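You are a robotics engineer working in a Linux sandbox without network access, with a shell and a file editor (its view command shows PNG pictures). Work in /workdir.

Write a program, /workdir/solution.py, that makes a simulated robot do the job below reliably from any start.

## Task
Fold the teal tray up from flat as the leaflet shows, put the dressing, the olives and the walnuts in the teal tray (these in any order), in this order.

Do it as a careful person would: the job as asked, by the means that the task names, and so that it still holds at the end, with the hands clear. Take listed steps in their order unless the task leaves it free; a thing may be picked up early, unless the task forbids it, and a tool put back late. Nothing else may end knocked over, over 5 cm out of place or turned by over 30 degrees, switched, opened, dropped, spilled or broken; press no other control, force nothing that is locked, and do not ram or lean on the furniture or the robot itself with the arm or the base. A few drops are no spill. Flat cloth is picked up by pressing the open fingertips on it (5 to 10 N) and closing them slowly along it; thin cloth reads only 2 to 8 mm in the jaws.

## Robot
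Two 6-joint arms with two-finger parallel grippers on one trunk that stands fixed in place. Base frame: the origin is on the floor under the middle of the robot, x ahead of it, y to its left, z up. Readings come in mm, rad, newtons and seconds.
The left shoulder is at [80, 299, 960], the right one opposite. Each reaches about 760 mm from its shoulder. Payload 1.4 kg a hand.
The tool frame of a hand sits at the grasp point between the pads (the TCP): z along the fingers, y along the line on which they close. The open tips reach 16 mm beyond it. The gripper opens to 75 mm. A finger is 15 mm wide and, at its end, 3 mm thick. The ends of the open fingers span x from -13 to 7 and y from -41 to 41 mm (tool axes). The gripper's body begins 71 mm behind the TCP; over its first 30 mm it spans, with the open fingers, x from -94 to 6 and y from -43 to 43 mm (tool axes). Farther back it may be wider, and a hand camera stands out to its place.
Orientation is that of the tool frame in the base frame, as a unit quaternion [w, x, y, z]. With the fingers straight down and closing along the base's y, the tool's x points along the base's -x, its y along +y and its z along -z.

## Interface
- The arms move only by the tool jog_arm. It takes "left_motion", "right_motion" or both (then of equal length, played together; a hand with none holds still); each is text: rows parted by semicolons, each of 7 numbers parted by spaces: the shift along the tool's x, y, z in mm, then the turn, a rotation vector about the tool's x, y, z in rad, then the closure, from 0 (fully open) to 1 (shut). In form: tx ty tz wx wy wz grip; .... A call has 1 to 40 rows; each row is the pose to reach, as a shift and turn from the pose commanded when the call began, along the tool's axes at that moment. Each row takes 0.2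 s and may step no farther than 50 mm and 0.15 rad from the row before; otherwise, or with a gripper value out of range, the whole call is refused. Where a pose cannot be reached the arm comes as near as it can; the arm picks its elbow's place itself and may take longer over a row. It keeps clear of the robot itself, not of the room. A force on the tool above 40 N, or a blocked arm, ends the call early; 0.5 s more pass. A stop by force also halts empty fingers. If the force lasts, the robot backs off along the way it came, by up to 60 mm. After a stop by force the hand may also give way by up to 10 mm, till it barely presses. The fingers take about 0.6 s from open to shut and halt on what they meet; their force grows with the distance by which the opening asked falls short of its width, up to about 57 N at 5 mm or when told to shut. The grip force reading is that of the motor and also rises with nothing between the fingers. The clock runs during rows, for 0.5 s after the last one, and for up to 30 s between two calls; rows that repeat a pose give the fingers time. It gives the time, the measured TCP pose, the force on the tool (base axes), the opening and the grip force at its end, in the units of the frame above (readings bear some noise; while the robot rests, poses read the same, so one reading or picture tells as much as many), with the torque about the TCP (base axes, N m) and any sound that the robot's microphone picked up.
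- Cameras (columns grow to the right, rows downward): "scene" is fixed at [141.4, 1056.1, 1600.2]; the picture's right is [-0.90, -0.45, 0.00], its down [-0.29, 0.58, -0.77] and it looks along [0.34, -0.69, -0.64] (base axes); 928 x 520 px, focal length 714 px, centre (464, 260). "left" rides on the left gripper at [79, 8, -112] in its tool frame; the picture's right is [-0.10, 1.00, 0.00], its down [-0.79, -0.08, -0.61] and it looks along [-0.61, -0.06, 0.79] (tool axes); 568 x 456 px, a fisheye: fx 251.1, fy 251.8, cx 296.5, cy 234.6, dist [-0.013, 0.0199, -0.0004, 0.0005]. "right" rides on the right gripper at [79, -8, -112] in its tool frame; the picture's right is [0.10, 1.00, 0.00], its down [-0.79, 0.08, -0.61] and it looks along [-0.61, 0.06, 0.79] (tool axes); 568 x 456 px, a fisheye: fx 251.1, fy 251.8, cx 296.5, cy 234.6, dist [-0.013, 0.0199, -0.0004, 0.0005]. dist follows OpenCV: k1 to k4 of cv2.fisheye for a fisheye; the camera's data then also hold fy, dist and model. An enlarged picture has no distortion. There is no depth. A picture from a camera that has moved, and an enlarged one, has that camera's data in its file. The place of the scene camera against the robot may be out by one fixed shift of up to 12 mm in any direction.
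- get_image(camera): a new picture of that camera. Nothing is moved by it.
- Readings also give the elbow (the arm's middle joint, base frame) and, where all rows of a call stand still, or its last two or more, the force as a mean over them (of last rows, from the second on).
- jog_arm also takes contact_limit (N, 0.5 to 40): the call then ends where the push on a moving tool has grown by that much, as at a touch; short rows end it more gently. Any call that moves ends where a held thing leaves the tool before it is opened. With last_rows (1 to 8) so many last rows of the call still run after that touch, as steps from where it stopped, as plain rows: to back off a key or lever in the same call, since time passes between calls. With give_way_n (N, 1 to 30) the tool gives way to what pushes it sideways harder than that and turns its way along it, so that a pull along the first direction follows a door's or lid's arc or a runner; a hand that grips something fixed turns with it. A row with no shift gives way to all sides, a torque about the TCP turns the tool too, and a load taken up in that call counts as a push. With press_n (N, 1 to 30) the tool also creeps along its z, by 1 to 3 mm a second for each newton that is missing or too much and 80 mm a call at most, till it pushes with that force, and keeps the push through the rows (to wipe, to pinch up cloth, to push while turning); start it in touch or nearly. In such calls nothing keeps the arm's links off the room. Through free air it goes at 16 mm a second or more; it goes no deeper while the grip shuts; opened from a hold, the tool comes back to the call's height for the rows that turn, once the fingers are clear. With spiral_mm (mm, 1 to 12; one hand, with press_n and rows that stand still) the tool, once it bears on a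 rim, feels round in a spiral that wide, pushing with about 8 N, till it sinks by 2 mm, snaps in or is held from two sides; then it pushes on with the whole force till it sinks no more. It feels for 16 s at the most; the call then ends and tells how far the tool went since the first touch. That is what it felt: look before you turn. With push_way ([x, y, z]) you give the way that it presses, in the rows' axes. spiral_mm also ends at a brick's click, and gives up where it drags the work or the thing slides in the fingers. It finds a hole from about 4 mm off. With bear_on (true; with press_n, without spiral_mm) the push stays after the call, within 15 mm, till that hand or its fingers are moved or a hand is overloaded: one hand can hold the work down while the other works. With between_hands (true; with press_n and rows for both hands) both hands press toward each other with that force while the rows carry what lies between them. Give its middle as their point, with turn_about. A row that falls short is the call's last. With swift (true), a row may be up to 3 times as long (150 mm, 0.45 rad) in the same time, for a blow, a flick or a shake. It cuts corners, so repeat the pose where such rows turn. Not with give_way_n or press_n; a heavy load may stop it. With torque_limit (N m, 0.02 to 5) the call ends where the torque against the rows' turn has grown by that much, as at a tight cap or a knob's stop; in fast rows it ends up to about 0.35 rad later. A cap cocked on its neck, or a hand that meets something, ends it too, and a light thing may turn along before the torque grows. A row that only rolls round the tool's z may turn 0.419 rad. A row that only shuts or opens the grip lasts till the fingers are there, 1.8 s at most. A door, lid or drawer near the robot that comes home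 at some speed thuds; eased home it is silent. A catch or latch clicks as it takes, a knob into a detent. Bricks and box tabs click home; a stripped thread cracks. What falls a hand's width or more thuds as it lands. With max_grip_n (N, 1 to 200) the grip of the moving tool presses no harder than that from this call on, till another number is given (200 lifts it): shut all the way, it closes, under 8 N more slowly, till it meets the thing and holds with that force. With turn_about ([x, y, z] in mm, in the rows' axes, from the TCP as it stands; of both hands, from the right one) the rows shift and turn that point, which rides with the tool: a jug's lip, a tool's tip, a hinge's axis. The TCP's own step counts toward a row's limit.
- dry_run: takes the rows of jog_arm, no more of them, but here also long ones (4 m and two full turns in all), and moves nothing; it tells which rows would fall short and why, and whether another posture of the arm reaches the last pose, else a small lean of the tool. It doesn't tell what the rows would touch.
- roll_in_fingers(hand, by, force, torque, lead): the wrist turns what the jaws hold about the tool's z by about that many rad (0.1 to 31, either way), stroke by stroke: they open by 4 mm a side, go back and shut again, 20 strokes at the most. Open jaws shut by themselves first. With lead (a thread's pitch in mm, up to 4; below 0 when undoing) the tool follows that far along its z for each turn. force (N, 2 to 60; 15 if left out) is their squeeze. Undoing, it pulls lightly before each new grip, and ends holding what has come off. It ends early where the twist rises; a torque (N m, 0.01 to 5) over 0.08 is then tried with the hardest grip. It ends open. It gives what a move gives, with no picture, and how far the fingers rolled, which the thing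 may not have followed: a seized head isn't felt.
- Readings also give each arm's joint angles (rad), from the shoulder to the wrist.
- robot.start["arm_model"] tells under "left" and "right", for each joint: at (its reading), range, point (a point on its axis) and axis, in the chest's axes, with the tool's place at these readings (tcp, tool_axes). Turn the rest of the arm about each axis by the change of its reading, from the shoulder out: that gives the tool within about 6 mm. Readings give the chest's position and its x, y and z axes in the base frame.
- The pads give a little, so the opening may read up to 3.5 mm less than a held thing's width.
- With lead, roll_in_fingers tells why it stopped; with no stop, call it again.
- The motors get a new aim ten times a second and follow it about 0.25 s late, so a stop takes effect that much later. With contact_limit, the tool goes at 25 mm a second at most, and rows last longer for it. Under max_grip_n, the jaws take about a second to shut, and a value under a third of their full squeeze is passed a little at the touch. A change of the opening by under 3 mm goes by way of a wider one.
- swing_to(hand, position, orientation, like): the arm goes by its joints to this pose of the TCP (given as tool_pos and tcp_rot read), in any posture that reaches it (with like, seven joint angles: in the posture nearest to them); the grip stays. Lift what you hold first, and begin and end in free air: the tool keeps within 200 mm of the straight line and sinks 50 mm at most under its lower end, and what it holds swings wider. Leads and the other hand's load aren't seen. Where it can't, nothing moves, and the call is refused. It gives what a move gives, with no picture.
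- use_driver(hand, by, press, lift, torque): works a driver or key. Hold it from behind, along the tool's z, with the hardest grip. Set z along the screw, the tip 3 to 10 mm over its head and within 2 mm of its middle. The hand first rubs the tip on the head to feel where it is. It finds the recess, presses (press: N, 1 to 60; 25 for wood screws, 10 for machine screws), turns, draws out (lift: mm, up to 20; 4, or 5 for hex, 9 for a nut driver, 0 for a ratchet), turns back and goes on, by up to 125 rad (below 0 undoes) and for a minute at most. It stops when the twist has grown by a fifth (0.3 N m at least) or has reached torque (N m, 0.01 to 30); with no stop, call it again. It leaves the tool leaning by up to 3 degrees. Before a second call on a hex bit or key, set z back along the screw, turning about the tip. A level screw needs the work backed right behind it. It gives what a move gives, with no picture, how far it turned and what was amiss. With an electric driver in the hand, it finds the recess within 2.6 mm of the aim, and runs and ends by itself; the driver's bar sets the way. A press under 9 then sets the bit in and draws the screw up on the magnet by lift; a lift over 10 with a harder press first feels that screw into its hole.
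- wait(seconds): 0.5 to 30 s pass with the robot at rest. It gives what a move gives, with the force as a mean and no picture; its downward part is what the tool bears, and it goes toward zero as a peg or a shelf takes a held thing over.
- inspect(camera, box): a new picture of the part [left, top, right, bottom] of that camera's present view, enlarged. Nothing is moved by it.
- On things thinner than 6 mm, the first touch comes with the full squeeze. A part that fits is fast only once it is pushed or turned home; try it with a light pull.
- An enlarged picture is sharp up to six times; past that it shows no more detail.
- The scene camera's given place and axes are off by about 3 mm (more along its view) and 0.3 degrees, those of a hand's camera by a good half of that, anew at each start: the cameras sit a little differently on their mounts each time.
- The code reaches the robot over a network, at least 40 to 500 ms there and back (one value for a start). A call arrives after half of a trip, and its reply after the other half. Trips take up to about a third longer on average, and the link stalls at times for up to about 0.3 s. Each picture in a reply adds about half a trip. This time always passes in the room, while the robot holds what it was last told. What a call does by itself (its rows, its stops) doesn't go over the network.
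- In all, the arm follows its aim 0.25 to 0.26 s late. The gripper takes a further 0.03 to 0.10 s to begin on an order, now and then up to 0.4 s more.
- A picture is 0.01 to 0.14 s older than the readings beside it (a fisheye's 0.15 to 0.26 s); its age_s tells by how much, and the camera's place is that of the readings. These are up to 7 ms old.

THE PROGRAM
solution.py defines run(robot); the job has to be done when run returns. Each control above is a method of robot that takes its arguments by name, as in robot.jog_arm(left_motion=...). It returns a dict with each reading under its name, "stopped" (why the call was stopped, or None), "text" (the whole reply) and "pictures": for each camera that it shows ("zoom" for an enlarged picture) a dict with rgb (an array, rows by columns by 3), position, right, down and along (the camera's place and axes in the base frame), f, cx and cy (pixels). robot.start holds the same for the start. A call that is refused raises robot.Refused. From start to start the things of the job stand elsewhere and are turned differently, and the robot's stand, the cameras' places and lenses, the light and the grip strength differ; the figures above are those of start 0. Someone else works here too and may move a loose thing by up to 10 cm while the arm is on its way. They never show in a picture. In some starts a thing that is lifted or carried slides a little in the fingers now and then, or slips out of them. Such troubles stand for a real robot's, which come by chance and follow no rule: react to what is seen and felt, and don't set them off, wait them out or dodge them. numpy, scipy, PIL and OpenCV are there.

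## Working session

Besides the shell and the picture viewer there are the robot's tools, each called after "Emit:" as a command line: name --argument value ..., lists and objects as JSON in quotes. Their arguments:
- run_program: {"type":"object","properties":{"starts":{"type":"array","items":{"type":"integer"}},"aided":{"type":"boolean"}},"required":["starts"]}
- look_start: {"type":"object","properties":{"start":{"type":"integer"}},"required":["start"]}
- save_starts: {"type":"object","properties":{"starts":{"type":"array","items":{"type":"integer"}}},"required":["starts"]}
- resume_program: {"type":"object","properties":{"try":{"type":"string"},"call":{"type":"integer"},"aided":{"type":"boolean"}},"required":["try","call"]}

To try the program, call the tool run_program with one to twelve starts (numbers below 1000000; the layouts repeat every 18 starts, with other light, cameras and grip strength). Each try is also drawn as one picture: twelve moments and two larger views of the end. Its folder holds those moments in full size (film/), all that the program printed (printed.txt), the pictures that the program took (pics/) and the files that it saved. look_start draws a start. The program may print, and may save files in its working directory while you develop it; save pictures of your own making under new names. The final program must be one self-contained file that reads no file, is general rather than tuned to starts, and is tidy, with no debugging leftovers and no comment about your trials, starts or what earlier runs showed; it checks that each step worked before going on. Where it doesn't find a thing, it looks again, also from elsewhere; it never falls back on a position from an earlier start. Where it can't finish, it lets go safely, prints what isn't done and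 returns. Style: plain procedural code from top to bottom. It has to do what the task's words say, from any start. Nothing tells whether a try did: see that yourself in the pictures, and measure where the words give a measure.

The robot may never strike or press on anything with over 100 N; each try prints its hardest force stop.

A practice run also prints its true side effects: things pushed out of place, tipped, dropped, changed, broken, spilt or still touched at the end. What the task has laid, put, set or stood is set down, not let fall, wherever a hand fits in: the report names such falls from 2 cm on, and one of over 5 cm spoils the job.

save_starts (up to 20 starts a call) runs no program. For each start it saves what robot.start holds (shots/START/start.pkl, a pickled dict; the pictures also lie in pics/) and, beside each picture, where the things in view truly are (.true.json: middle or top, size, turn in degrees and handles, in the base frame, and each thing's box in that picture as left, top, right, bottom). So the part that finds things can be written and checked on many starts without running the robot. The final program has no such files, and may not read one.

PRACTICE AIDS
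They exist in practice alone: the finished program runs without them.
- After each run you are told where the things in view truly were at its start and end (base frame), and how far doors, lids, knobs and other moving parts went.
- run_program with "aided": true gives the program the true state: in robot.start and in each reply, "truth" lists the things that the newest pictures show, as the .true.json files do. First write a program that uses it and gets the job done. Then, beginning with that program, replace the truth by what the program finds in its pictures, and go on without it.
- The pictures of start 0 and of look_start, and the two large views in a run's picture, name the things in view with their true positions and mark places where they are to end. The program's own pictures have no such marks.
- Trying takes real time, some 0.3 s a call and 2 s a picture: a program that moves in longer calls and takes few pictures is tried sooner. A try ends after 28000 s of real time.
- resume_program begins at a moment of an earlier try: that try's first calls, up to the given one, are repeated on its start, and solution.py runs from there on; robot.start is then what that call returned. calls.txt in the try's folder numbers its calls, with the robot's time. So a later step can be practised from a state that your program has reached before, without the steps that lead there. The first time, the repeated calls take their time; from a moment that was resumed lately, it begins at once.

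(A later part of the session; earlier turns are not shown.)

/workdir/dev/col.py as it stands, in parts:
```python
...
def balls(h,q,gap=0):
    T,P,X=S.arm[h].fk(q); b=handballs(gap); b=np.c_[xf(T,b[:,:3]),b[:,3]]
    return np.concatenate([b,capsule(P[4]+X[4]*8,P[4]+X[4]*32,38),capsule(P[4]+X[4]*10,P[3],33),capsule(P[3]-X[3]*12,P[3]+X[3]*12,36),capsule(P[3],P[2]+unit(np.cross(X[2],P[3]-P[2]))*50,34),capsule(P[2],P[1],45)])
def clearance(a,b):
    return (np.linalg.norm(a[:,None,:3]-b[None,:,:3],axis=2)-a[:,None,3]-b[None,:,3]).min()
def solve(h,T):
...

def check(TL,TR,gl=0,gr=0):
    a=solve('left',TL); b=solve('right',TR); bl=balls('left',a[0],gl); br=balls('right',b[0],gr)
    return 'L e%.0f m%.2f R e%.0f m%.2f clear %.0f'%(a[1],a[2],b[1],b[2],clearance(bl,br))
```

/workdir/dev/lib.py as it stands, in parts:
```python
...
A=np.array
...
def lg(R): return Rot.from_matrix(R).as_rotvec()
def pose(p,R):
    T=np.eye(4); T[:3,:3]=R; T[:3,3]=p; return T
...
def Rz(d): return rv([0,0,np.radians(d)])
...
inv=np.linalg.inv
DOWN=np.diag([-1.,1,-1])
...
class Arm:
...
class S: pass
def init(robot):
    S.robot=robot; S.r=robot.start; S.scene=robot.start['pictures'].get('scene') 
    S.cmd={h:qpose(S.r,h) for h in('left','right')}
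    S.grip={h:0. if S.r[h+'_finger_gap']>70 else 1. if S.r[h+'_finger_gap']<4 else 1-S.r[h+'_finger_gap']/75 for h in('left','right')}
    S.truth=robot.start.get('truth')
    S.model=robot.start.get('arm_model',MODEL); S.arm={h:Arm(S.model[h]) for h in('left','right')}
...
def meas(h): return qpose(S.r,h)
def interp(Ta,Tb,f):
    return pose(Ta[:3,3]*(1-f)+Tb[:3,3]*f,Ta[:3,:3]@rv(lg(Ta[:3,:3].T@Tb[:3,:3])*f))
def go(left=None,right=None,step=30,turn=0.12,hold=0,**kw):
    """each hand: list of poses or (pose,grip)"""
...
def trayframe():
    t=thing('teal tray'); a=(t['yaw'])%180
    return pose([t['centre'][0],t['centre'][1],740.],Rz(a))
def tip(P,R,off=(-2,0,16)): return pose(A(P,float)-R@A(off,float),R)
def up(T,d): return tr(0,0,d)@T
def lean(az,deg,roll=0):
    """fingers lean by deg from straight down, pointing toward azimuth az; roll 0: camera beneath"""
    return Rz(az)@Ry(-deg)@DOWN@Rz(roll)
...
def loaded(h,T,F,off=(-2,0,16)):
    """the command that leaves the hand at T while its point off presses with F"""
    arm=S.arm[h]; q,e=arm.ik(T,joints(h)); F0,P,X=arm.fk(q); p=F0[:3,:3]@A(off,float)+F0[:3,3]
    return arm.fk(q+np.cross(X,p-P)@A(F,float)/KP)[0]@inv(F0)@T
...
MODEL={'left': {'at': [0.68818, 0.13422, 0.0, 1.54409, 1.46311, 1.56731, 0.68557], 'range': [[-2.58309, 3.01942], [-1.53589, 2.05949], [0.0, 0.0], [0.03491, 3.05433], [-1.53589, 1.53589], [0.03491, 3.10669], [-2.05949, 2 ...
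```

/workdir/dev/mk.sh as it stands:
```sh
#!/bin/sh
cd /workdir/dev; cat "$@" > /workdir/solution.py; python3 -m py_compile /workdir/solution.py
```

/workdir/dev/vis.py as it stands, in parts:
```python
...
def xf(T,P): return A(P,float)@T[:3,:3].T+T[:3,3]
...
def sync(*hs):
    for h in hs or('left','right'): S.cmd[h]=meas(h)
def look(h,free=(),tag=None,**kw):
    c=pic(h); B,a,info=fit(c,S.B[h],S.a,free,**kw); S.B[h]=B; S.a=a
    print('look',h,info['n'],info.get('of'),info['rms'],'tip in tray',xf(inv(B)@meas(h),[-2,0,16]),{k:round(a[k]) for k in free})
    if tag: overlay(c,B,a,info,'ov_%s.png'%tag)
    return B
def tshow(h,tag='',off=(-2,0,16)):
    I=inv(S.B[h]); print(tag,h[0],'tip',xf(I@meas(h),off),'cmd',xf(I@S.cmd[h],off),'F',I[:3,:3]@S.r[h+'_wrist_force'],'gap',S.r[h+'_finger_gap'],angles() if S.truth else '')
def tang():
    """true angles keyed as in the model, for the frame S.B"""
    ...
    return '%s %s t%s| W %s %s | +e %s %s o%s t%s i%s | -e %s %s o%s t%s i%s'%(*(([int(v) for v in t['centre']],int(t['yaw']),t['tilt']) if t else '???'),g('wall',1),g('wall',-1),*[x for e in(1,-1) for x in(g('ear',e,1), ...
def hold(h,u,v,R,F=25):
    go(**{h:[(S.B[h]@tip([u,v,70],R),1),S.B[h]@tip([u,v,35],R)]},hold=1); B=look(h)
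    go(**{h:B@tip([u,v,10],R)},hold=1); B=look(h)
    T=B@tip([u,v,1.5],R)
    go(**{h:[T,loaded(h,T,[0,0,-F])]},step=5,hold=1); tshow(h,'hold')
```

View /tmp/m.png

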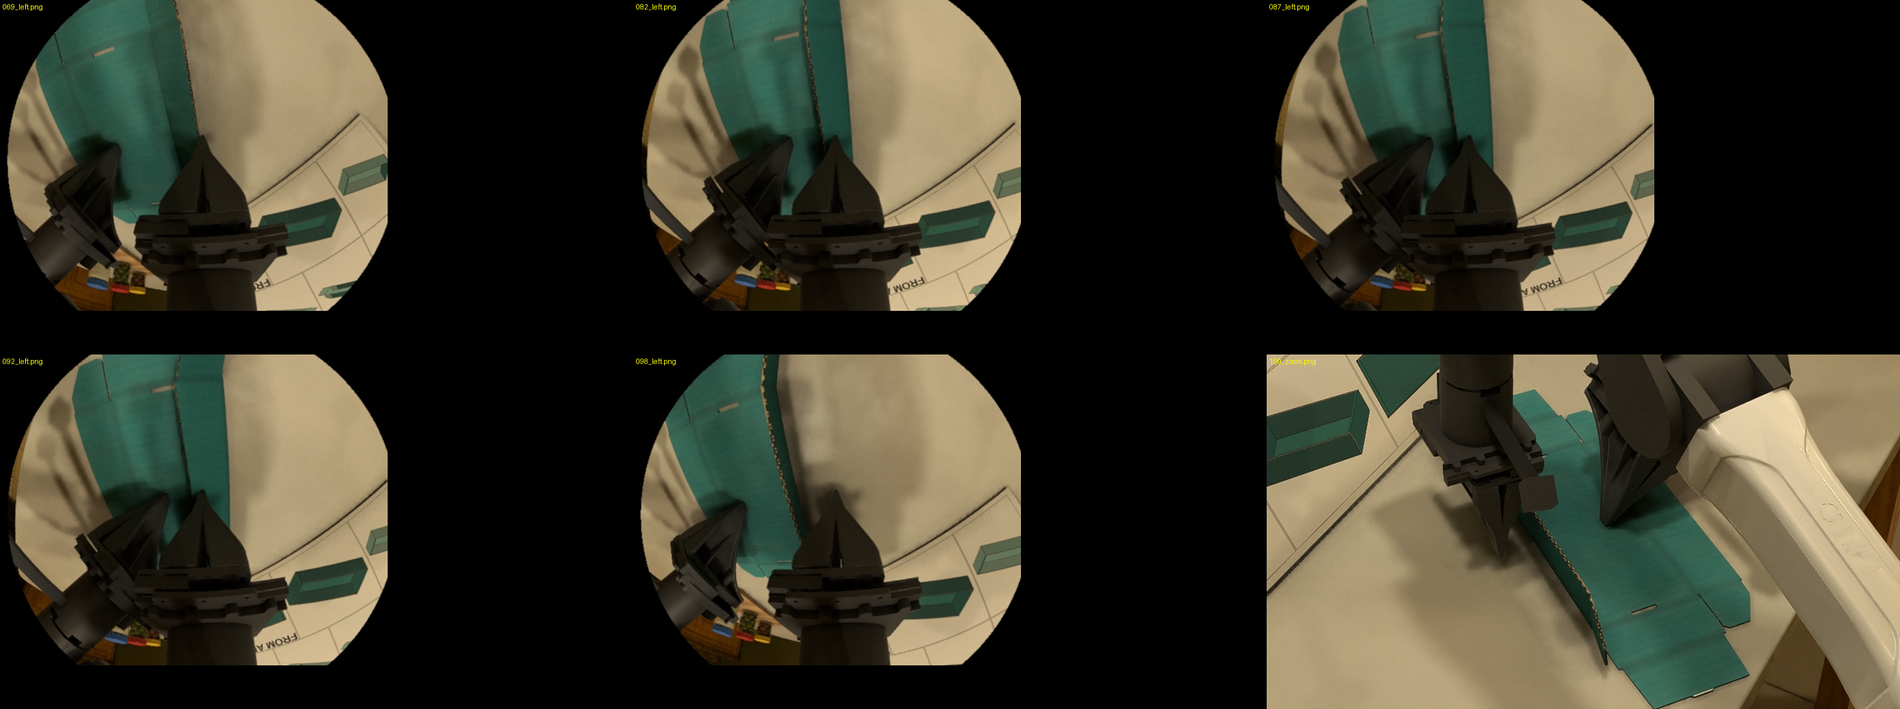

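```bash
cd /workdir/dev; python3 - <<'EOF'
s=open('col.py').read()
s=s[:s.index('def check')]+'''def brief(h,r):
    q,e,m=r; return 'X' if e>0.5 else 'el%.2f j5 %.2f j6 %.2f j7 %.2f'%(q[2],q[3],q[4],q[5])
def check(TL,TR,gl=0,gr=0):
    a=solve('left',TL); b=solve('right',TR); bl=balls('left',a[0],gl); br=balls('right',b[0],gr)
    return 'L[%s] R[%s] clear %.0f'%(brief('left',a),brief('right',b),clearance(bl,br))
'''
open('col.py','w').write(s)
EOF
cat > t2.py <<'EOF'
for f in('lib','vis','col'): exec(open(f+'.py').read())
S.arm={h:Arm(MODEL[h]) for h in('left','right')}
for r in(300,350,400,440,470,490,510,525): print(r,brief('left',solve('left',tip([60+r-44,300,740],DOWN))))
B=pose([442,24,740],Rz(144)); print('s17',brief('left',solve('left',B@tip([0,-92,0],lean(180,0)))))
for xc,yc in((370,120),(370,230),(415,120),(415,230)):
    B=pose([xc,yc,740],Rz(90)); print(xc,yc)
    for s in(-1,1):
        TR=B@tip([-25,-10*s,0],lean(0,48,0))
        for az in(0,180):
            print(' wall',s,'az',az,check(B@tip([25,92*s,0],lean(az,0)),TR),'|',[check(B@tip([u,v*s,z],lean(az,0)),TR).split()[-1] for u,v,z in((25,55,30),(50,55,30),(90,55,30),(90,20,15))])
    TR=B@tip([-25,0,0],lean(0,48,0))
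    for u,z in((200,0),(85,15)): print(' Lend',check(B@tip([u,0,z],lean(-90,0)),TR,30))
    TL=B@tip([25,0,0],lean(180,48,0))
    for le in(0,15,30):
      for u,z in((200,0),(85,15)): print(' Rend',le,check(TL,B@tip([-u,0,z],lean(-90,le)),0,30))
EOF
python3 t2.py
```

```text
300 el2.23 j5 0.43 j6 1.57 j7 0.00
350 el2.00 j5 0.54 j6 1.57 j7 0.00
400 el1.73 j5 0.66 j6 1.57 j7 0.00
440 el1.48 j5 0.78 j6 1.57 j7 0.00
470 el1.27 j5 0.88 j6 1.57 j7 0.00
490 el1.10 j5 0.97 j6 1.57 j7 0.00
510 el0.89 j5 1.07 j6 1.57 j7 0.00
525 el0.67 j5 1.18 j6 1.57 j7 0.00
s17 el0.69 j5 1.17 j6 1.57 j7 -0.18
370 120
 wall -1 az 0 L[el1.61 j5 0.72 j6 1.57 j7 1.84] R[el1.89 j5 -0.20 j6 1.00 j7 -0.61] clear 36 | ['8', '15', '31', '14']
 wall -1 az 180 L[el1.42 j5 0.81 j6 1.57 j7 -1.11] R[el1.89 j5 -0.20 j6 1.00 j7 -0.61] clear 8 | ['-20', '-14', '20', '13']
 wall 1 az 0 L[el2.47 j5 0.33 j6 1.57 j7 2.05] R[el1.80 j5 -0.13 j6 0.99 j7 -0.64] clear 36 | ['20', '15', '31', '14']
 wall 1 az 180 L[el2.25 j5 0.42 j6 1.57 j7 -0.84] R[el1.80 j5 -0.13 j6 0.99 j7 -0.64] clear 8 | ['-20', '-14', '20', '13']
 Lend L[el1.97 j5 0.55 j6 1.57 j7 -0.06] R[el1.85 j5 -0.16 j6 0.99 j7 -0.62] clear 170
 Lend L[el1.90 j5 0.62 j6 1.57 j7 0.26] R[el1.85 j5 -0.16 j6 0.99 j7 -0.62] clear 55
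 Rend 0 L[el2.23 j5 0.16 j6 0.75 j7 -1.34] R[el1.63 j5 0.71 j6 1.57 j7 0.56] clear 170
 Rend 0 L[el2.23 j5 0.16 j6 0.75 j7 -1.34] R[el1.11 j5 1.00 j6 1.57 j7 0.76] clear 55
 Rend 15 L[el2.23 j5 0.16 j6 0.75 j7 -1.34] R[el1.94 j5 0.36 j6 1.72 j7 0.61] clear 170
 Rend 15 L[el2.23 j5 0.16 j6 0.75 j7 -1.34] R[el1.47 j5 0.65 j6 1.76 j7 0.82] clear 55
 Rend 30 L[el2.23 j5 0.16 j6 0.75 j7 -1.34] R[el2.20 j5 -0.00 j6 1.90 j7 0.64] clear 169
 Rend 30 L[el2.23 j5 0.16 j6 0.75 j7 -1.34] R[el1.73 j5 0.34 j6 1.98 j7 0.85] clear 55
370 230
 wall -1 az 0 L[el1.71 j5 0.67 j6 1.57 j7 1.58] R[el1.42 j5 -0.03 j6 1.11 j7 -0.47] clear 36 | ['10', '15', '31', '14']
 wall -1 az 180 L[el1.65 j5 0.70 j6 1.57 j7 -1.36] R[el1.42 j5 -0.03 j6 1.11 j7 -0.47] clear 8 | ['-20', '-14', '20', '13']
 wall 1 az 0 L[el2.58 j5 0.29 j6 1.57 j7 1.58] R[el1.33 j5 0.04 j6 1.09 j7 -0.49] clear 36 | ['20', '15', '31', '14']
 wall 1 az 180 L[el2.51 j5 0.31 j6 1.57 j7 -1.19] R[el1.33 j5 0.04 j6 1.09 j7 -0.49] clear 6 | ['-20', '-14', '20', '13']
 Lend L[el1.85 j5 0.60 j6 1.57 j7 -0.35] R[el1.37 j5 0.00 j6 1.10 j7 -0.48] clear 170
 Lend L[el1.96 j5 0.60 j6 1.57 j7 -0.04] R[el1.37 j5 0.00 j6 1.10 j7 -0.48] clear 55
 Rend 0 L[el2.08 j5 0.61 j6 0.75 j7 -1.86] R[el1.15 j5 0.94 j6 1.57 j7 0.75] clear 170
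 Rend 0 L[el2.08 j5 0.61 j6 0.75 j7 -1.86] R[X] clear 82
 Rend 15 L[el2.08 j5 0.61 j6 0.75 j7 -1.86] R[el1.50 j5 0.60 j6 1.76 j7 0.81] clear 170
 Rend 15 L[el2.08 j5 0.61 j6 0.75 j7 -1.86] R[el0.54 j5 1.14 j6 1.79 j7 0.96] clear 55
 Rend 30 L[el2.08 j5 0.61 j6 0.75 j7 -1.86] R[el1.76 j5 0.28 j6 1.98 j7 0.84] clear 169
 Rend 30 L[el2.08 j5 0.61 j6 0.75 j7 -1.86] R[el1.05 j5 0.73 j6 2.02 j7 0.99] clear 55
415 120
 wall -1 az 0 L[el1.32 j5 0.86 j6 1.57 j7 1.82] R[el1.69 j5 -0.05 j6 0.96 j7 -0.68] clear 36 | ['7', '15', '31', '14']
 wall -1 az 180 L[el1.09 j5 0.97 j6 1.57 j7 -1.16] R[el1.69 j5 -0.05 j6 0.96 j7 -0.68] clear 8 | ['-20', '-14', '20', '13']
 wall 1 az 0 L[el2.29 j5 0.41 j6 1.57 j7 1.98] R[el1.59 j5 0.02 j6 0.95 j7 -0.70] clear 36 | ['20', '15', '31', '14']
 wall 1 az 180 L[el2.09 j5 0.49 j6 1.57 j7 -0.93] R[el1.59 j5 0.02 j6 0.95 j7 -0.70] clear 8 | ['-20', '-14', '20', '13']
 Lend L[el1.73 j5 0.66 j6 1.57 j7 -0.05] R[el1.64 j5 -0.02 j6 0.96 j7 -0.69] clear 170
 Lend L[el1.66 j5 0.73 j6 1.57 j7 0.23] R[el1.64 j5 -0.02 j6 0.96 j7 -0.69] clear 55
 Rend 0 L[el2.01 j5 0.29 j6 0.74 j7 -1.37] R[el1.37 j5 0.83 j6 1.57 j7 0.51] clear 170
 Rend 0 L[el2.01 j5 0.29 j6 0.74 j7 -1.37] R[el0.71 j5 1.19 j6 1.57 j7 0.70] clear 55
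 Rend 15 L[el2.01 j5 0.29 j6 0.74 j7 -1.37] R[el1.74 j5 0.44 j6 1.71 j7 0.55] clear 170
 Rend 15 L[el2.01 j5 0.29 j6 0.74 j7 -1.37] R[el1.24 j5 0.75 j6 1.75 j7 0.75] clear 55
 Rend 30 L[el2.01 j5 0.29 j6 0.74 j7 -1.37] R[el2.04 j5 0.05 j6 1.87 j7 0.57] clear 170
 Rend 30 L[el2.01 j5 0.29 j6 0.74 j7 -1.37] R[el1.58 j5 0.38 j6 1.95 j7 0.77] clear 55
415 230
 wall -1 az 0 L[el1.42 j5 0.81 j6 1.57 j7 1.58] R[el1.19 j5 0.12 j6 1.06 j7 -0.53] clear 36 | ['9', '15', '31', '14']
 wall -1 az 180 L[el1.36 j5 0.84 j6 1.57 j7 -1.38] R[el1.19 j5 0.12 j6 1.06 j7 -0.53] clear 8 | ['-20', '-14', '20', '13']
 wall 1 az 0 L[el2.39 j5 0.36 j6 1.57 j7 1.58] R[el1.06 j5 0.20 j6 1.04 j7 -0.55] clear 36 | ['20', '15', '31', '14']
 wall 1 az 180 L[el2.33 j5 0.39 j6 1.57 j7 -1.25] R[el1.06 j5 0.20 j6 1.04 j7 -0.55] clear 6 | ['-20', '-14', '20', '13']
 Lend L[el1.61 j5 0.72 j6 1.57 j7 -0.32] R[el1.13 j5 0.16 j6 1.05 j7 -0.54] clear 170
 Lend L[el1.72 j5 0.70 j6 1.57 j7 -0.04] R[el1.13 j5 0.16 j6 1.05 j7 -0.54] clear 55
 Rend 0 L[el1.87 j5 0.70 j6 0.75 j7 -1.83] R[el0.78 j5 1.13 j6 1.57 j7 0.69] clear 170
 Rend 0 L[el1.87 j5 0.70 j6 0.75 j7 -1.83] R[X] clear 102
 Rend 15 L[el1.87 j5 0.70 j6 0.75 j7 -1.83] R[el1.28 j5 0.69 j6 1.75 j7 0.74] clear 170
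 Rend 15 L[el1.87 j5 0.70 j6 0.75 j7 -1.83] R[X] clear 69
 Rend 30 L[el1.87 j5 0.70 j6 0.75 j7 -1.83] R[el1.61 j5 0.33 j6 1.95 j7 0.76] clear 170
 Rend 30 L[el1.87 j5 0.70 j6 0.75 j7 -1.83] R[el0.80 j5 0.82 j6 2.00 j7 0.91] clear 55
```

```bash
cd /workdir/dev; cat > st.py <<'EOF'
TIP=A([-2,0,16.])
def glide(h,path,grip=None,speed=45,hold=2,**kw):
    """smooth free move through the poses of path"""
    path=[S.cmd[h]]+(path if isinstance(path,list) else [path])
    L=np.r_[0,np.cumsum([max(np.linalg.norm(b[:3,3]-a[:3,3]),330*np.linalg.norm(lg(a[:3,:3].T@b[:3,:3])),1e-3) for a,b in zip(path,path[1:])])]
    n=int(np.ceil(L[-1]*1.5/speed))+1; rows=[]
    for f in np.arange(1,n+1)/n:
        s=L[-1]*f*f*(3-2*f); i=min(np.searchsorted(L,s,'right')-1,len(path)-2)
        rows.append((interp(path[i],path[i+1],(s-L[i])/(L[i+1]-L[i])),S.grip[h] if grip is None else grip))
    return go(**{h:rows},step=49,turn=0.148,hold=hold,**kw)
def at(h,u,v,z,R,off=TIP): return S.B[h]@tip([u,v,z],R,off)
def push(h,u,v,z,R,F,off=TIP): return loaded(h,at(h,u,v,z,R,off),S.B[h][:3,:3]@A(F,float),off)
def arrive(h,u,v,z,R,free=(),tol=2,off=TIP,**kw):
    for k in range(4):
        glide(h,at(h,u,v,z,R,off),**kw); sync(h); look(h,free,quiet=True)
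        e=xf(inv(S.B[h])@meas(h),off)-[u,v,z]
        if np.linalg.norm(e)<tol: break
    return e
def yaw(B): return np.degrees(np.arctan2(B[1,0],B[0,0]))
def drag(goal):
    h='left'
    for k in range(3):
        B=S.B[h]; p=xf(B,[150,0,0]); r=np.hypot(p[0]-60,p[1]-300)
        R=lean(-90,np.clip((r-380)/4.5,0,35))
        glide(h,at(h,150,0,70,R),grip=0.08); sync(h); look(h,quiet=True)
        arrive(h,150,0,12,R,tol=3); B=S.B[h]
        d=goal[:2]-B[:2,3]; a=90-yaw(B); print('drag',d,a)
        if np.linalg.norm(d)<12 and abs(a)<4: break
        go(left=[at(h,150,0,1.5,R),push(h,150,0,1.5,R,[0,0,-10])],step=5,hold=1); tshow(h)
        n=int(max(np.linalg.norm(d)/14,abs(a)/3.5))+2; rows=[]
        for f in np.arange(1,n+1)/n:
            f=f*f*(3-2*f); S.B[h]=pose(B[:3,3]+np.r_[d*f,0],Rz(a*f)@B[:3,:3]); rows.append(push(h,150,0,1.5,R,[0,0,-10]))
        go(left=rows,hold=1); tshow(h)
        go(left=[at(h,150,0,1.5,R),at(h,150,0,30,R)],step=10)
    glide(h,at(h,150,0,90,R),grip=1)
def hold(u,v,R,F=28):
    h='right'
    arrive(h,u,v,50,R,tol=30,grip=1); arrive(h,u,v,10,R,tol=4)
    go(right=[at(h,u,v,1.5,R)]+[push(h,u,v,1.5,R,[0,0,-F*f]) for f in(0.2,0.45,0.7,1)],step=40,hold=1); tshow(h,'hold')
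def wallarc(s,u,R,angles,H,r=42,low=0):
    rows=[]
    for a in angles:
        c,n=np.cos(np.radians(a)),np.sin(np.radians(a)); Fc=min(a/5,2.5+a/60)
        rows.append(push('left',u,s*(46+r*c+2.3),r*n-low,R,[0,s*(-H*c-Fc*n),-H*n+Fc*c]))
    return rows
EOF
sed -i 's/def look(h,free=(),tag=None,\*\*kw):/def look(h,free=(),tag=None,quiet=False,**kw):/; s/^    print(.look.,h,/    if not quiet or info["n"]<30 or info["rms"]>0.4: print("look",h,/' vis.py
python3 - <<'EOF'
s=open('/workdir/dev/vis.py').read()
s=s[:s.index('def hold(')]
s=s.replace("    print(tag,h[0],'tip'","    print(tag,h[0],'tip'")
open('/workdir/dev/vis.py','w').write(s)
EOF
cat > e13.py <<'EOF'
EDGE={541:355,381:155,413:245,507:300,437:250,330:150,499:300,329:150,460:300,440:300,375:170,461:300,459:255,405:220,371:200,482:305,500:285,442:250}
def run(robot):
    init(robot)
    B=trayframe(); S.B={'left':B,'right':B}
    xc=max(330,EDGE[int(round(B[0,3]))]+90)
    drag(A([xc,210]))
    h='left'; glide(h,at(h,180,-60,130,lean(-45,0)))
    S.B['right']=trayframe()
    glide('right',[up(S.cmd['right'],20),at('right',-40,0,150,lean(0,42))],grip=1)
    hold(-25,0,lean(0,42))
    R=lean(0,0)
    for s in(-1,1):
        k=('wall',s)
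        glide(h,[at(h,70,s*100,110,R)]); arrive(h,30,s*98,30,R,tol=30)
        for H in(10,14,10,18):
            arrive(h,30,s*95,5,R)
            go(left=[at(h,30,s*94,0,R),push(h,30,s*94,0,R,[0,0,-5])],step=4); tshow(h,'down')
            go(left=[push(h,30,s*90,0,R,[0,-s*H*f,-4]) for f in(0.4,0.8,1,1)]+wallarc(s,30,R,(4,12,22,32,40),H),step=49); tshow(h,'lift %d'%H)
            go(left=[at(h,30,s*97,24,R)],step=20); tshow(h,'free'); S.a[k]=tang()[k]
            if S.a[k]>5: break
        glide(h,[at(h,70,s*100,110,R)])
EOF
./mk.sh lib.py vis.py st.py e13.py
```

```text
(no output)
```

Emit:
run_program --starts '[2,17]' --aided true

```text
start 2: the program ran to its end; ended at 126 s after 130 calls; force stops 1, the hardest at 40 N; side effects: topping tray is still touched; picture: runs/022_start2/film.png
truly, at the start (base frame, mm): teal tray middle [413.0, 118.0, 741.0], turned -82.0 degrees; dressing middle [659.0, -130.0, 796.0], turned -46.0 degrees; teal tray inside top [417.0, 118.0, 742.0], turned -82.0 degrees; olives middle [667.0, -209.0, 790.0], turned -38.0 degrees; walnuts middle [675.0, -289.0, 783.0], turned -30.0 degrees; teal tray front wall middle [347.0, 109.0, 741.0], turned to -0.0 degrees (shut 90.0, open 0.0); teal tray left front ear middle [332.0, 230.0, 741.0], turned to 0.0 degrees (shut 90.0, open 0.0); teal tray right front ear middle [365.0, -12.0, 741.0], turned to 0.0 degrees (shut 90.0, open 0.0); teal tray left outer wall middle [396.0, 244.0, 741.0], turned to 0.0 degrees (shut 90.0, open 0.0); teal tray right outer wall middle [431.0, -8.0, 741.0], turned to 0.0 degrees (shut 90.0, open 0.0); teal tray left wall top middle [393.0, 267.0, 741.0], turned to -0.0 degrees (shut 90.0, open 0.0); teal tray right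 wall top middle [434.0, -31.0, 741.0], turned to -0.0 degrees (shut 90.0, open 0.0); teal tray back wall middle [480.0, 127.0, 741.0], turned to -0.0 degrees (shut 90.0, open 0.0); teal tray left inner wall middle [390.0, 289.0, 741.0], turned to -0.0 degrees (shut 90.0, open 0.0); teal tray right inner wall middle [437.0, -53.0, 741.0], turned to -0.0 degrees (shut 90.0, open 0.0); teal tray left back ear middle [461.0, 248.0, 741.0], turned to 0.0 degrees (shut 90.0, open 0.0)
truly, at the end (base frame, mm): teal tray middle [303.0, 197.0, 741.0], turned -68.0 degrees; dressing middle [659.0, -130.0, 796.0], turned -46.0 degrees; teal tray inside top [307.0, 199.0, 742.0], turned -68.0 degrees; olives middle [667.0, -209.0, 790.0], turned -38.0 degrees; walnuts middle [675.0, -289.0, 783.0], turned -30.0 degrees; teal tray back wall middle [366.0, 222.0, 741.0], turned to 0.1 degrees (shut 90.0, open 0.0); teal tray front wall middle [241.0, 173.0, 741.0], turned to -0.0 degrees (shut 90.0, open 0.0); teal tray left front ear middle [197.0, 287.0, 741.0], turned to 0.0 degrees (shut 90.0, open 0.0); teal tray right outer wall middle [350.0, 79.0, 741.0], turned to 0.5 degrees (shut 90.0, open 0.0); teal tray right back ear middle [409.0, 107.0, 741.0], turned to 1.3 degrees (shut 90.0, open 0.0); teal tray left outer wall middle [257.0, 316.0, 741.0], turned to 0.3 degrees (shut 90.0, open 0.0); teal tray right wall top middle [358.0, 58.0, 741.0], turned to 0.0 degrees (shut 90.0, open 0.0); teal tray right front ear middle [288.0, 59.0, 741.0], turned to 0.6 degrees (shut 90.0, open 0.0); teal tray right inner wall middle [367.0, 37.0, 742.0], turned to 0.0 degrees (shut 90.0, open 0.0); teal tray left inner wall middle [240.0, 358.0, 741.0], turned to 0.1 degrees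 (shut 90.0, open 0.0); teal tray left back ear middle [319.0, 335.0, 741.0], turned to 0.8 degrees (shut 90.0, open 0.0)
truly, parts that move: teal tray front wall turns from 90 (shut) to 0 (open) degrees: -0 at the start, -0 to -0 on the way, -0 at the end; teal tray left front ear turns from 90 (shut) to 0 (open) degrees: 0 at the start, 0 to 0 on the way, 0 at the end; teal tray right front ear turns from 90 (shut) to 0 (open) degrees: 0 at the start, 0 to 0.6 on the way, 0.6 at the end; teal tray left outer wall turns from 90 (shut) to 0 (open) degrees: 0 at the start, -0.1 to 0.5 on the way, 0.3 at the end; teal tray right outer wall turns from 90 (shut) to 0 (open) degrees: 0 at the start, 0 to 1.1 on the way, 0.5 at the end; teal tray left wall top turns from 90 (shut) to 0 (open) degrees: -0 at the start, -0.1 to -0 on the way, -0 at the end; teal tray right wall top turns from 90 (shut) to 0 (open) degrees: -0 at the start, -0 to -0 on the way, 0 at the end; teal tray back wall turns from 90 (shut) to 0 (open) degrees: -0 at the start, -0 to 7.9 on the way, 0.1 at the end
left hand out of reach, approached as far as the arm can: row 1 (row 1: the arm would meet the robot's body; short by 3.0 mm and 0.035 rad)"]
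down l tip [51.2 81.4 21.2] cmd [51.2 81.4 21.2] F [1.  1.  0.8] gap 0.0 [303, 197, 741] -68 t0| W -0 0 | +e 0 ? o0 t-0 i0 | -e 1 1 o0 t0 i0
   ! ["left hand out of reach, approached as far as the arm can: row 1 (row 1: the arm would meet the robot's body; short by 11.0 mm and 0.105 rad)"]
lift 10 l tip [51.2 81.4 21.2] cmd [51.2 81.4 21.2] F [ 0.7 -0.1 -1.4] gap 0.0 [303, 197, 741] -68 t0| W -0 0 | +e 0 ? o0 t-0 i0 | -e 1 1 o0 t0 i0
   ! ["left hand out of reach, approached as far as the arm can: row 1 (row 1: the arm would meet the robot's body; short by 9.0 mm and 0.087 rad)"]
free l tip [51.2 81.4 21.2] cmd [51.2 81.4 21.2] F [-0.3  0.1  0.7] gap 0.0 [303, 197, 741] -68 t0| W -0 0 | +e 0 ? o0 t-0 i0 | -e 1 1 o0 t0 i0
   ! ["left hand out of reach, approached as far as the arm can: row 1 (row 1: the arm would meet the robot's body; short by 3.0 mm and 0.035 rad)"]
   ! ["left hand out of reach, approached as far as the arm can: row 1 (row 1: the arm would meet the robot's body; short by 3.0 mm and 0.035 rad)"]
   ! ["left hand out of reach, approached as far as the arm can: row 1 (row 1: the arm would meet the robot's body; short by 3.0 mm and 0.035 rad)"]
   ! ["left hand out of reach, approached as far as the arm can: row 2 (row 2: the arm would meet the robot's body; short by 10.0 mm and 0.105 rad)"]
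   ! ["left hand out of reach, approached as far as the arm can: row 1 (row 1: the arm would meet the robot's body; short by 3.0 mm and 0.035 rad)"]
down l tip [51.6 81.4 20.8] cmd [51.6 81.4 20.8] F [-0.2 -0.6  0. ] gap 0.0 [303, 197, 741] -68 t0| W -0 0 | +e 0 ? o0 t-0 i0 | -e 1 1 o0 t0 i0
   ! ["left hand out of reach, approached as far as the arm can: row 1 (row 1: the arm would meet the robot's body; short by 13.0 mm and 0.105 rad)"]
lift 18 l tip [51.6 81.4 20.8] cmd [51.6 81.4 20.8] F [ 0.4 -1.   1.1] gap 0.0 [303, 197, 741] -68 t0| W -0 0 | +e 0 ? o0 t-0 i0 | -e 1 1 o0 t0 i0
   ! ["left hand out of reach, approached as far as the arm can: row 1 (row 1: the arm would meet the robot's body; short by 9.0 mm and 0.105 rad)"]
free l tip [51.6 81.4 20.8] cmd [51.6 81.4 20.8] F [0.2 0.2 1. ] gap 0.0 [303, 197, 741] -68 t0| W -0 0 | +e 0 ? o0 t-0 i0 | -e 1 1 o0 t0 i0
   ! ["left hand out of reach, approached as far as the arm can: row 1 (row 1: the arm would meet the robot's body; short by 10.0 mm and 0.035 rad)"]

start 17: the program crashed; ended at 121 s after 94 calls; force stops 0; side effects: topping tray is still touched; picture: runs/022_start17/film.png
truly, at the start (base frame, mm): teal tray middle [442.0, 24.0, 741.0], turned -36.0 degrees; dressing middle [527.0, -262.0, 796.0], turned 8.0 degrees; teal tray inside top [444.0, 27.0, 742.0], turned -36.0 degrees; olives middle [597.0, -301.0, 790.0], turned 16.0 degrees; walnuts middle [666.0, -341.0, 783.0], turned 24.0 degrees; teal tray left wall top middle [320.0, 112.0, 741.0], turned to -0.0 degrees (shut 90.0, open 0.0); teal tray left outer wall middle [339.0, 98.0, 741.0], turned to 0.0 degrees (shut 90.0, open 0.0); teal tray left inner wall middle [302.0, 125.0, 741.0], turned to -0.0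 degrees (shut 90.0, open 0.0); teal tray left front ear middle [304.0, 42.0, 741.0], turned to 0.0 degrees (shut 90.0, open 0.0); teal tray left back ear middle [381.0, 148.0, 741.0], turned to 0.0 degrees (shut 90.0, open 0.0); teal tray front wall middle [403.0, -31.0, 741.0], turned to -0.0 degrees (shut 90.0, open 0.0); teal tray back wall middle [481.0, 78.0, 741.0], turned to -0.0 degrees (shut 90.0, open 0.0); teal tray right outer wall middle [545.0, -50.0, 741.0], turned to 0.0 degrees (shut 90.0, open 0.0); teal tray right front ear middle [503.0, -101.0, 741.0], turned to 0.0 degrees (shut 90.0, open 0.0); teal tray right back ear middle [580.0, 5.0, 741.0], turned to 0.0 degrees (shut 90.0, open 0.0); teal tray right wall top middle [564.0, -64.0, 741.0], turned to -0.0 degrees (shut 90.0, open 0.0)
truly, at the end (base frame, mm): teal tray middle [415.0, 85.0, 741.0], turned -51.0 degrees; dressing middle [527.0, -262.0, 796.0], turned 8.0 degrees; teal tray inside top [418.0, 87.0, 742.0], turned -51.0 degrees; walnuts middle [666.0, -341.0, 783.0], turned 24.0 degrees; teal tray left inner wall middle [306.0, 219.0, 742.0], turned to 1.3 degrees (shut 90.0, open 0.0); teal tray front wall middle [362.0, 42.0, 741.0], turned to 0.1 degrees (shut 90.0, open 0.0); teal tray back wall middle [467.0, 127.0, 741.0], turned to 0.1 degrees (shut 90.0, open 0.0); teal tray left wall top middle [320.0, 201.0, 741.0], turned to 1.3 degrees (shut 90.0, open 0.0); teal tray right outer wall middle [494.0, -14.0, 741.0], turned to 0.2 degrees (shut 90.0, open 0.0); teal tray left front ear middle [287.0, 139.0, 741.0], turned to 0.1 degrees (shut 90.0, open 0.0); teal tray left outer wall middle [335.0, 183.0, 741.0], turned to 0.4 degrees (shut 90.0, open 0.0); teal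 tray right front ear middle [441.0, -52.0, 741.0], turned to 0.2 degrees (shut 90.0, open 0.0); teal tray right back ear middle [542.0, 30.0, 741.0], turned to 0.3 degrees (shut 90.0, open 0.0); teal tray right wall top middle [509.0, -32.0, 741.0], turned to 0.0 degrees (shut 90.0, open 0.0); teal tray right inner wall middle [523.0, -50.0, 741.0], turned to 0.0 degrees (shut 90.0, open 0.0); teal tray left back ear middle [388.0, 221.0, 741.0], turned to 1.0 degrees (shut 90.0, open 0.0)
truly, parts that move: teal tray left wall top turns from 90 (shut) to 0 (open) degrees: -0 at the start, -0.3 to 1.3 on the way, 1.3 at the end; teal tray left outer wall turns from 90 (shut) to 0 (open) degrees: 0 at the start, 0 to 0.4 on the way, 0.4 at the end; teal tray left inner wall turns from 90 (shut) to 0 (open) degrees: -0 at the start, -0.4 to 1.3 on the way, 1.3 at the end; teal tray left front ear turns from 90 (shut) to 0 (open) degrees: 0 at the start, 0 to 0.1 on the way, 0.1 at the end; teal tray left back ear turns from 90 (shut) to 0 (open) degrees: 0 at the start, 0 to 1.1 on the way, 1 at the end; teal tray front wall turns from 90 (shut) to 0 (open) degrees: -0 at the start, -0 to 0.1 on the way, 0.1 at the end; teal tray back wall turns from 90 (shut) to 0 (open) degrees: -0 at the start, -0 to 0.1 on the way, 0.1 at the end; teal tray right outer wall turns from 90 (shut) to 0 (open) degrees: 0 at the start, 0 to 0.2 on the way, 0.2 at the end
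.1 -94.   -1.3] cmd [ 32.9 -91.9  -2.7] F [0.7 0.7 1.5] gap 0.0 [414, 85, 741] -51 t0| W ? 0 | +e ? ? o? t? i-0 | -e 0 0 o0 t-0 i0
lift 10 l tip [ 34.9 -36.5  24.6] cmd [ 35.4 -35.1  24.8] F [-0.  -0.1 -2.2] gap 0.0 [414, 85, 741] -51 t0| W ? 0 | +e ? ? o? t? i-0 | -e 0 0 o0 t0 i0
free l tip [ 29.9 -98.4  26.3] cmd [ 30. -97.  24.] F [ 1.1  1.5 -0.6] gap 0.0 [414, 85, 741] -51 t0| W ? 0 | +e ? ? o? t? i-0 | -e 0 0 o0 t-0 i0
look left 5 12 0.82 tip in tray [ 25.9 -97.9   6.7] {}
look left 5 13 0.65 tip in tray [ 26.1 -96.8   3.8] {}
look left 6 17 0.77 tip in tray [ 23.4 -97.5   4.5] {}
look left 8 17 0.83 tip in tray [ 25.6 -95.5   6. ] {}
down l tip [ 33.5 -92.8  -1.1] cmd [ 33.3 -91.9  -2.6] F [ 0.1 -0.3  0.1] gap 0.0 [414, 85, 741] -51 t0| W 0 0 | +e ? ? o? t-0 i-0 | -e 0 0 o0 t0 i0
lift 18 l tip [46.5 -7.9 25.1] cmd [46.3 -7.5 26.1] F [ 0.4 -0.4 -1.3] gap 0.0 [414, 85, 741] -51 t0| W 0 0 | +e ? ? o? t-0 i-0 | -e 0 0 o0 t0 i0
free l tip [ 31.1 -96.9  23.8] cmd [ 30. -97.  24.] F [2.4 2.6 0.6] gap 0.0 [414, 85, 741] -51 t0| W 0 0 | +e ? ? o? t-0 i-0 | -e 0 0 o0 t0 i0
   ! ['left hand out of reach, approached as far as the arm can: row 7 (row 7: joint 6 at its end (1 is at the shoulder); short by 20.0 mm and 0.0 rad)']
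   ! ['left hand out of reach, approached as far as the arm can: row 2 (row 2: joint 6 at its end (1 is at the shoulder); short by 24.0 mm and 0.0 rad)']
look left 6 14 0.6 tip in tray [ 56.   76.5 101.9] {}
look left 10 16 0.45 tip in tray [ 24.8 100.5  31.5] {}
look left 10 14 0.41 tip in tray [32.6 94.4  5.7] {}
look left 10 16 0.33 tip in tray [29.2 95.3  4.5] {}
down l tip [30.5 93.7  0.6] cmd [33.1 95.5 -1.2] F [ 1.7  1.7 10.8] gap 0.0 [414, 85, 741] -51 t0| W ? 0 | +e ? ? o? t? i? | -e 0 1 o0 t0 i0
lift 10 l tip [27.3 38.  31.4] cmd [26.2 38.4 32.1] F [ 0.  -0.3 -2.5] gap 0.0 [415, 85, 741] -51 t0| W ? 0 | +e ? ? o? t? i? | -e 0 0 o0 t0 i0
free l tip [30.3 94.8 25. ] cmd [30. 97. 24.] F [-0.9 -1.7 -1.3] gap 0.0 [415, 85, 741] -51 t0| W ? 0 | +e ? ? o? t? i? | -e 0 1 o0 t0 i0
Traceback (most recent call last):
  File "solution.py", line 339, in run
    go(left=[at(h,30,s*97,24,R)],step=20); tshow(h,'free'); S.a[k]=tang()[k]
                                                                   ~~~~~~^^^
KeyError: ('wall', 1)
```

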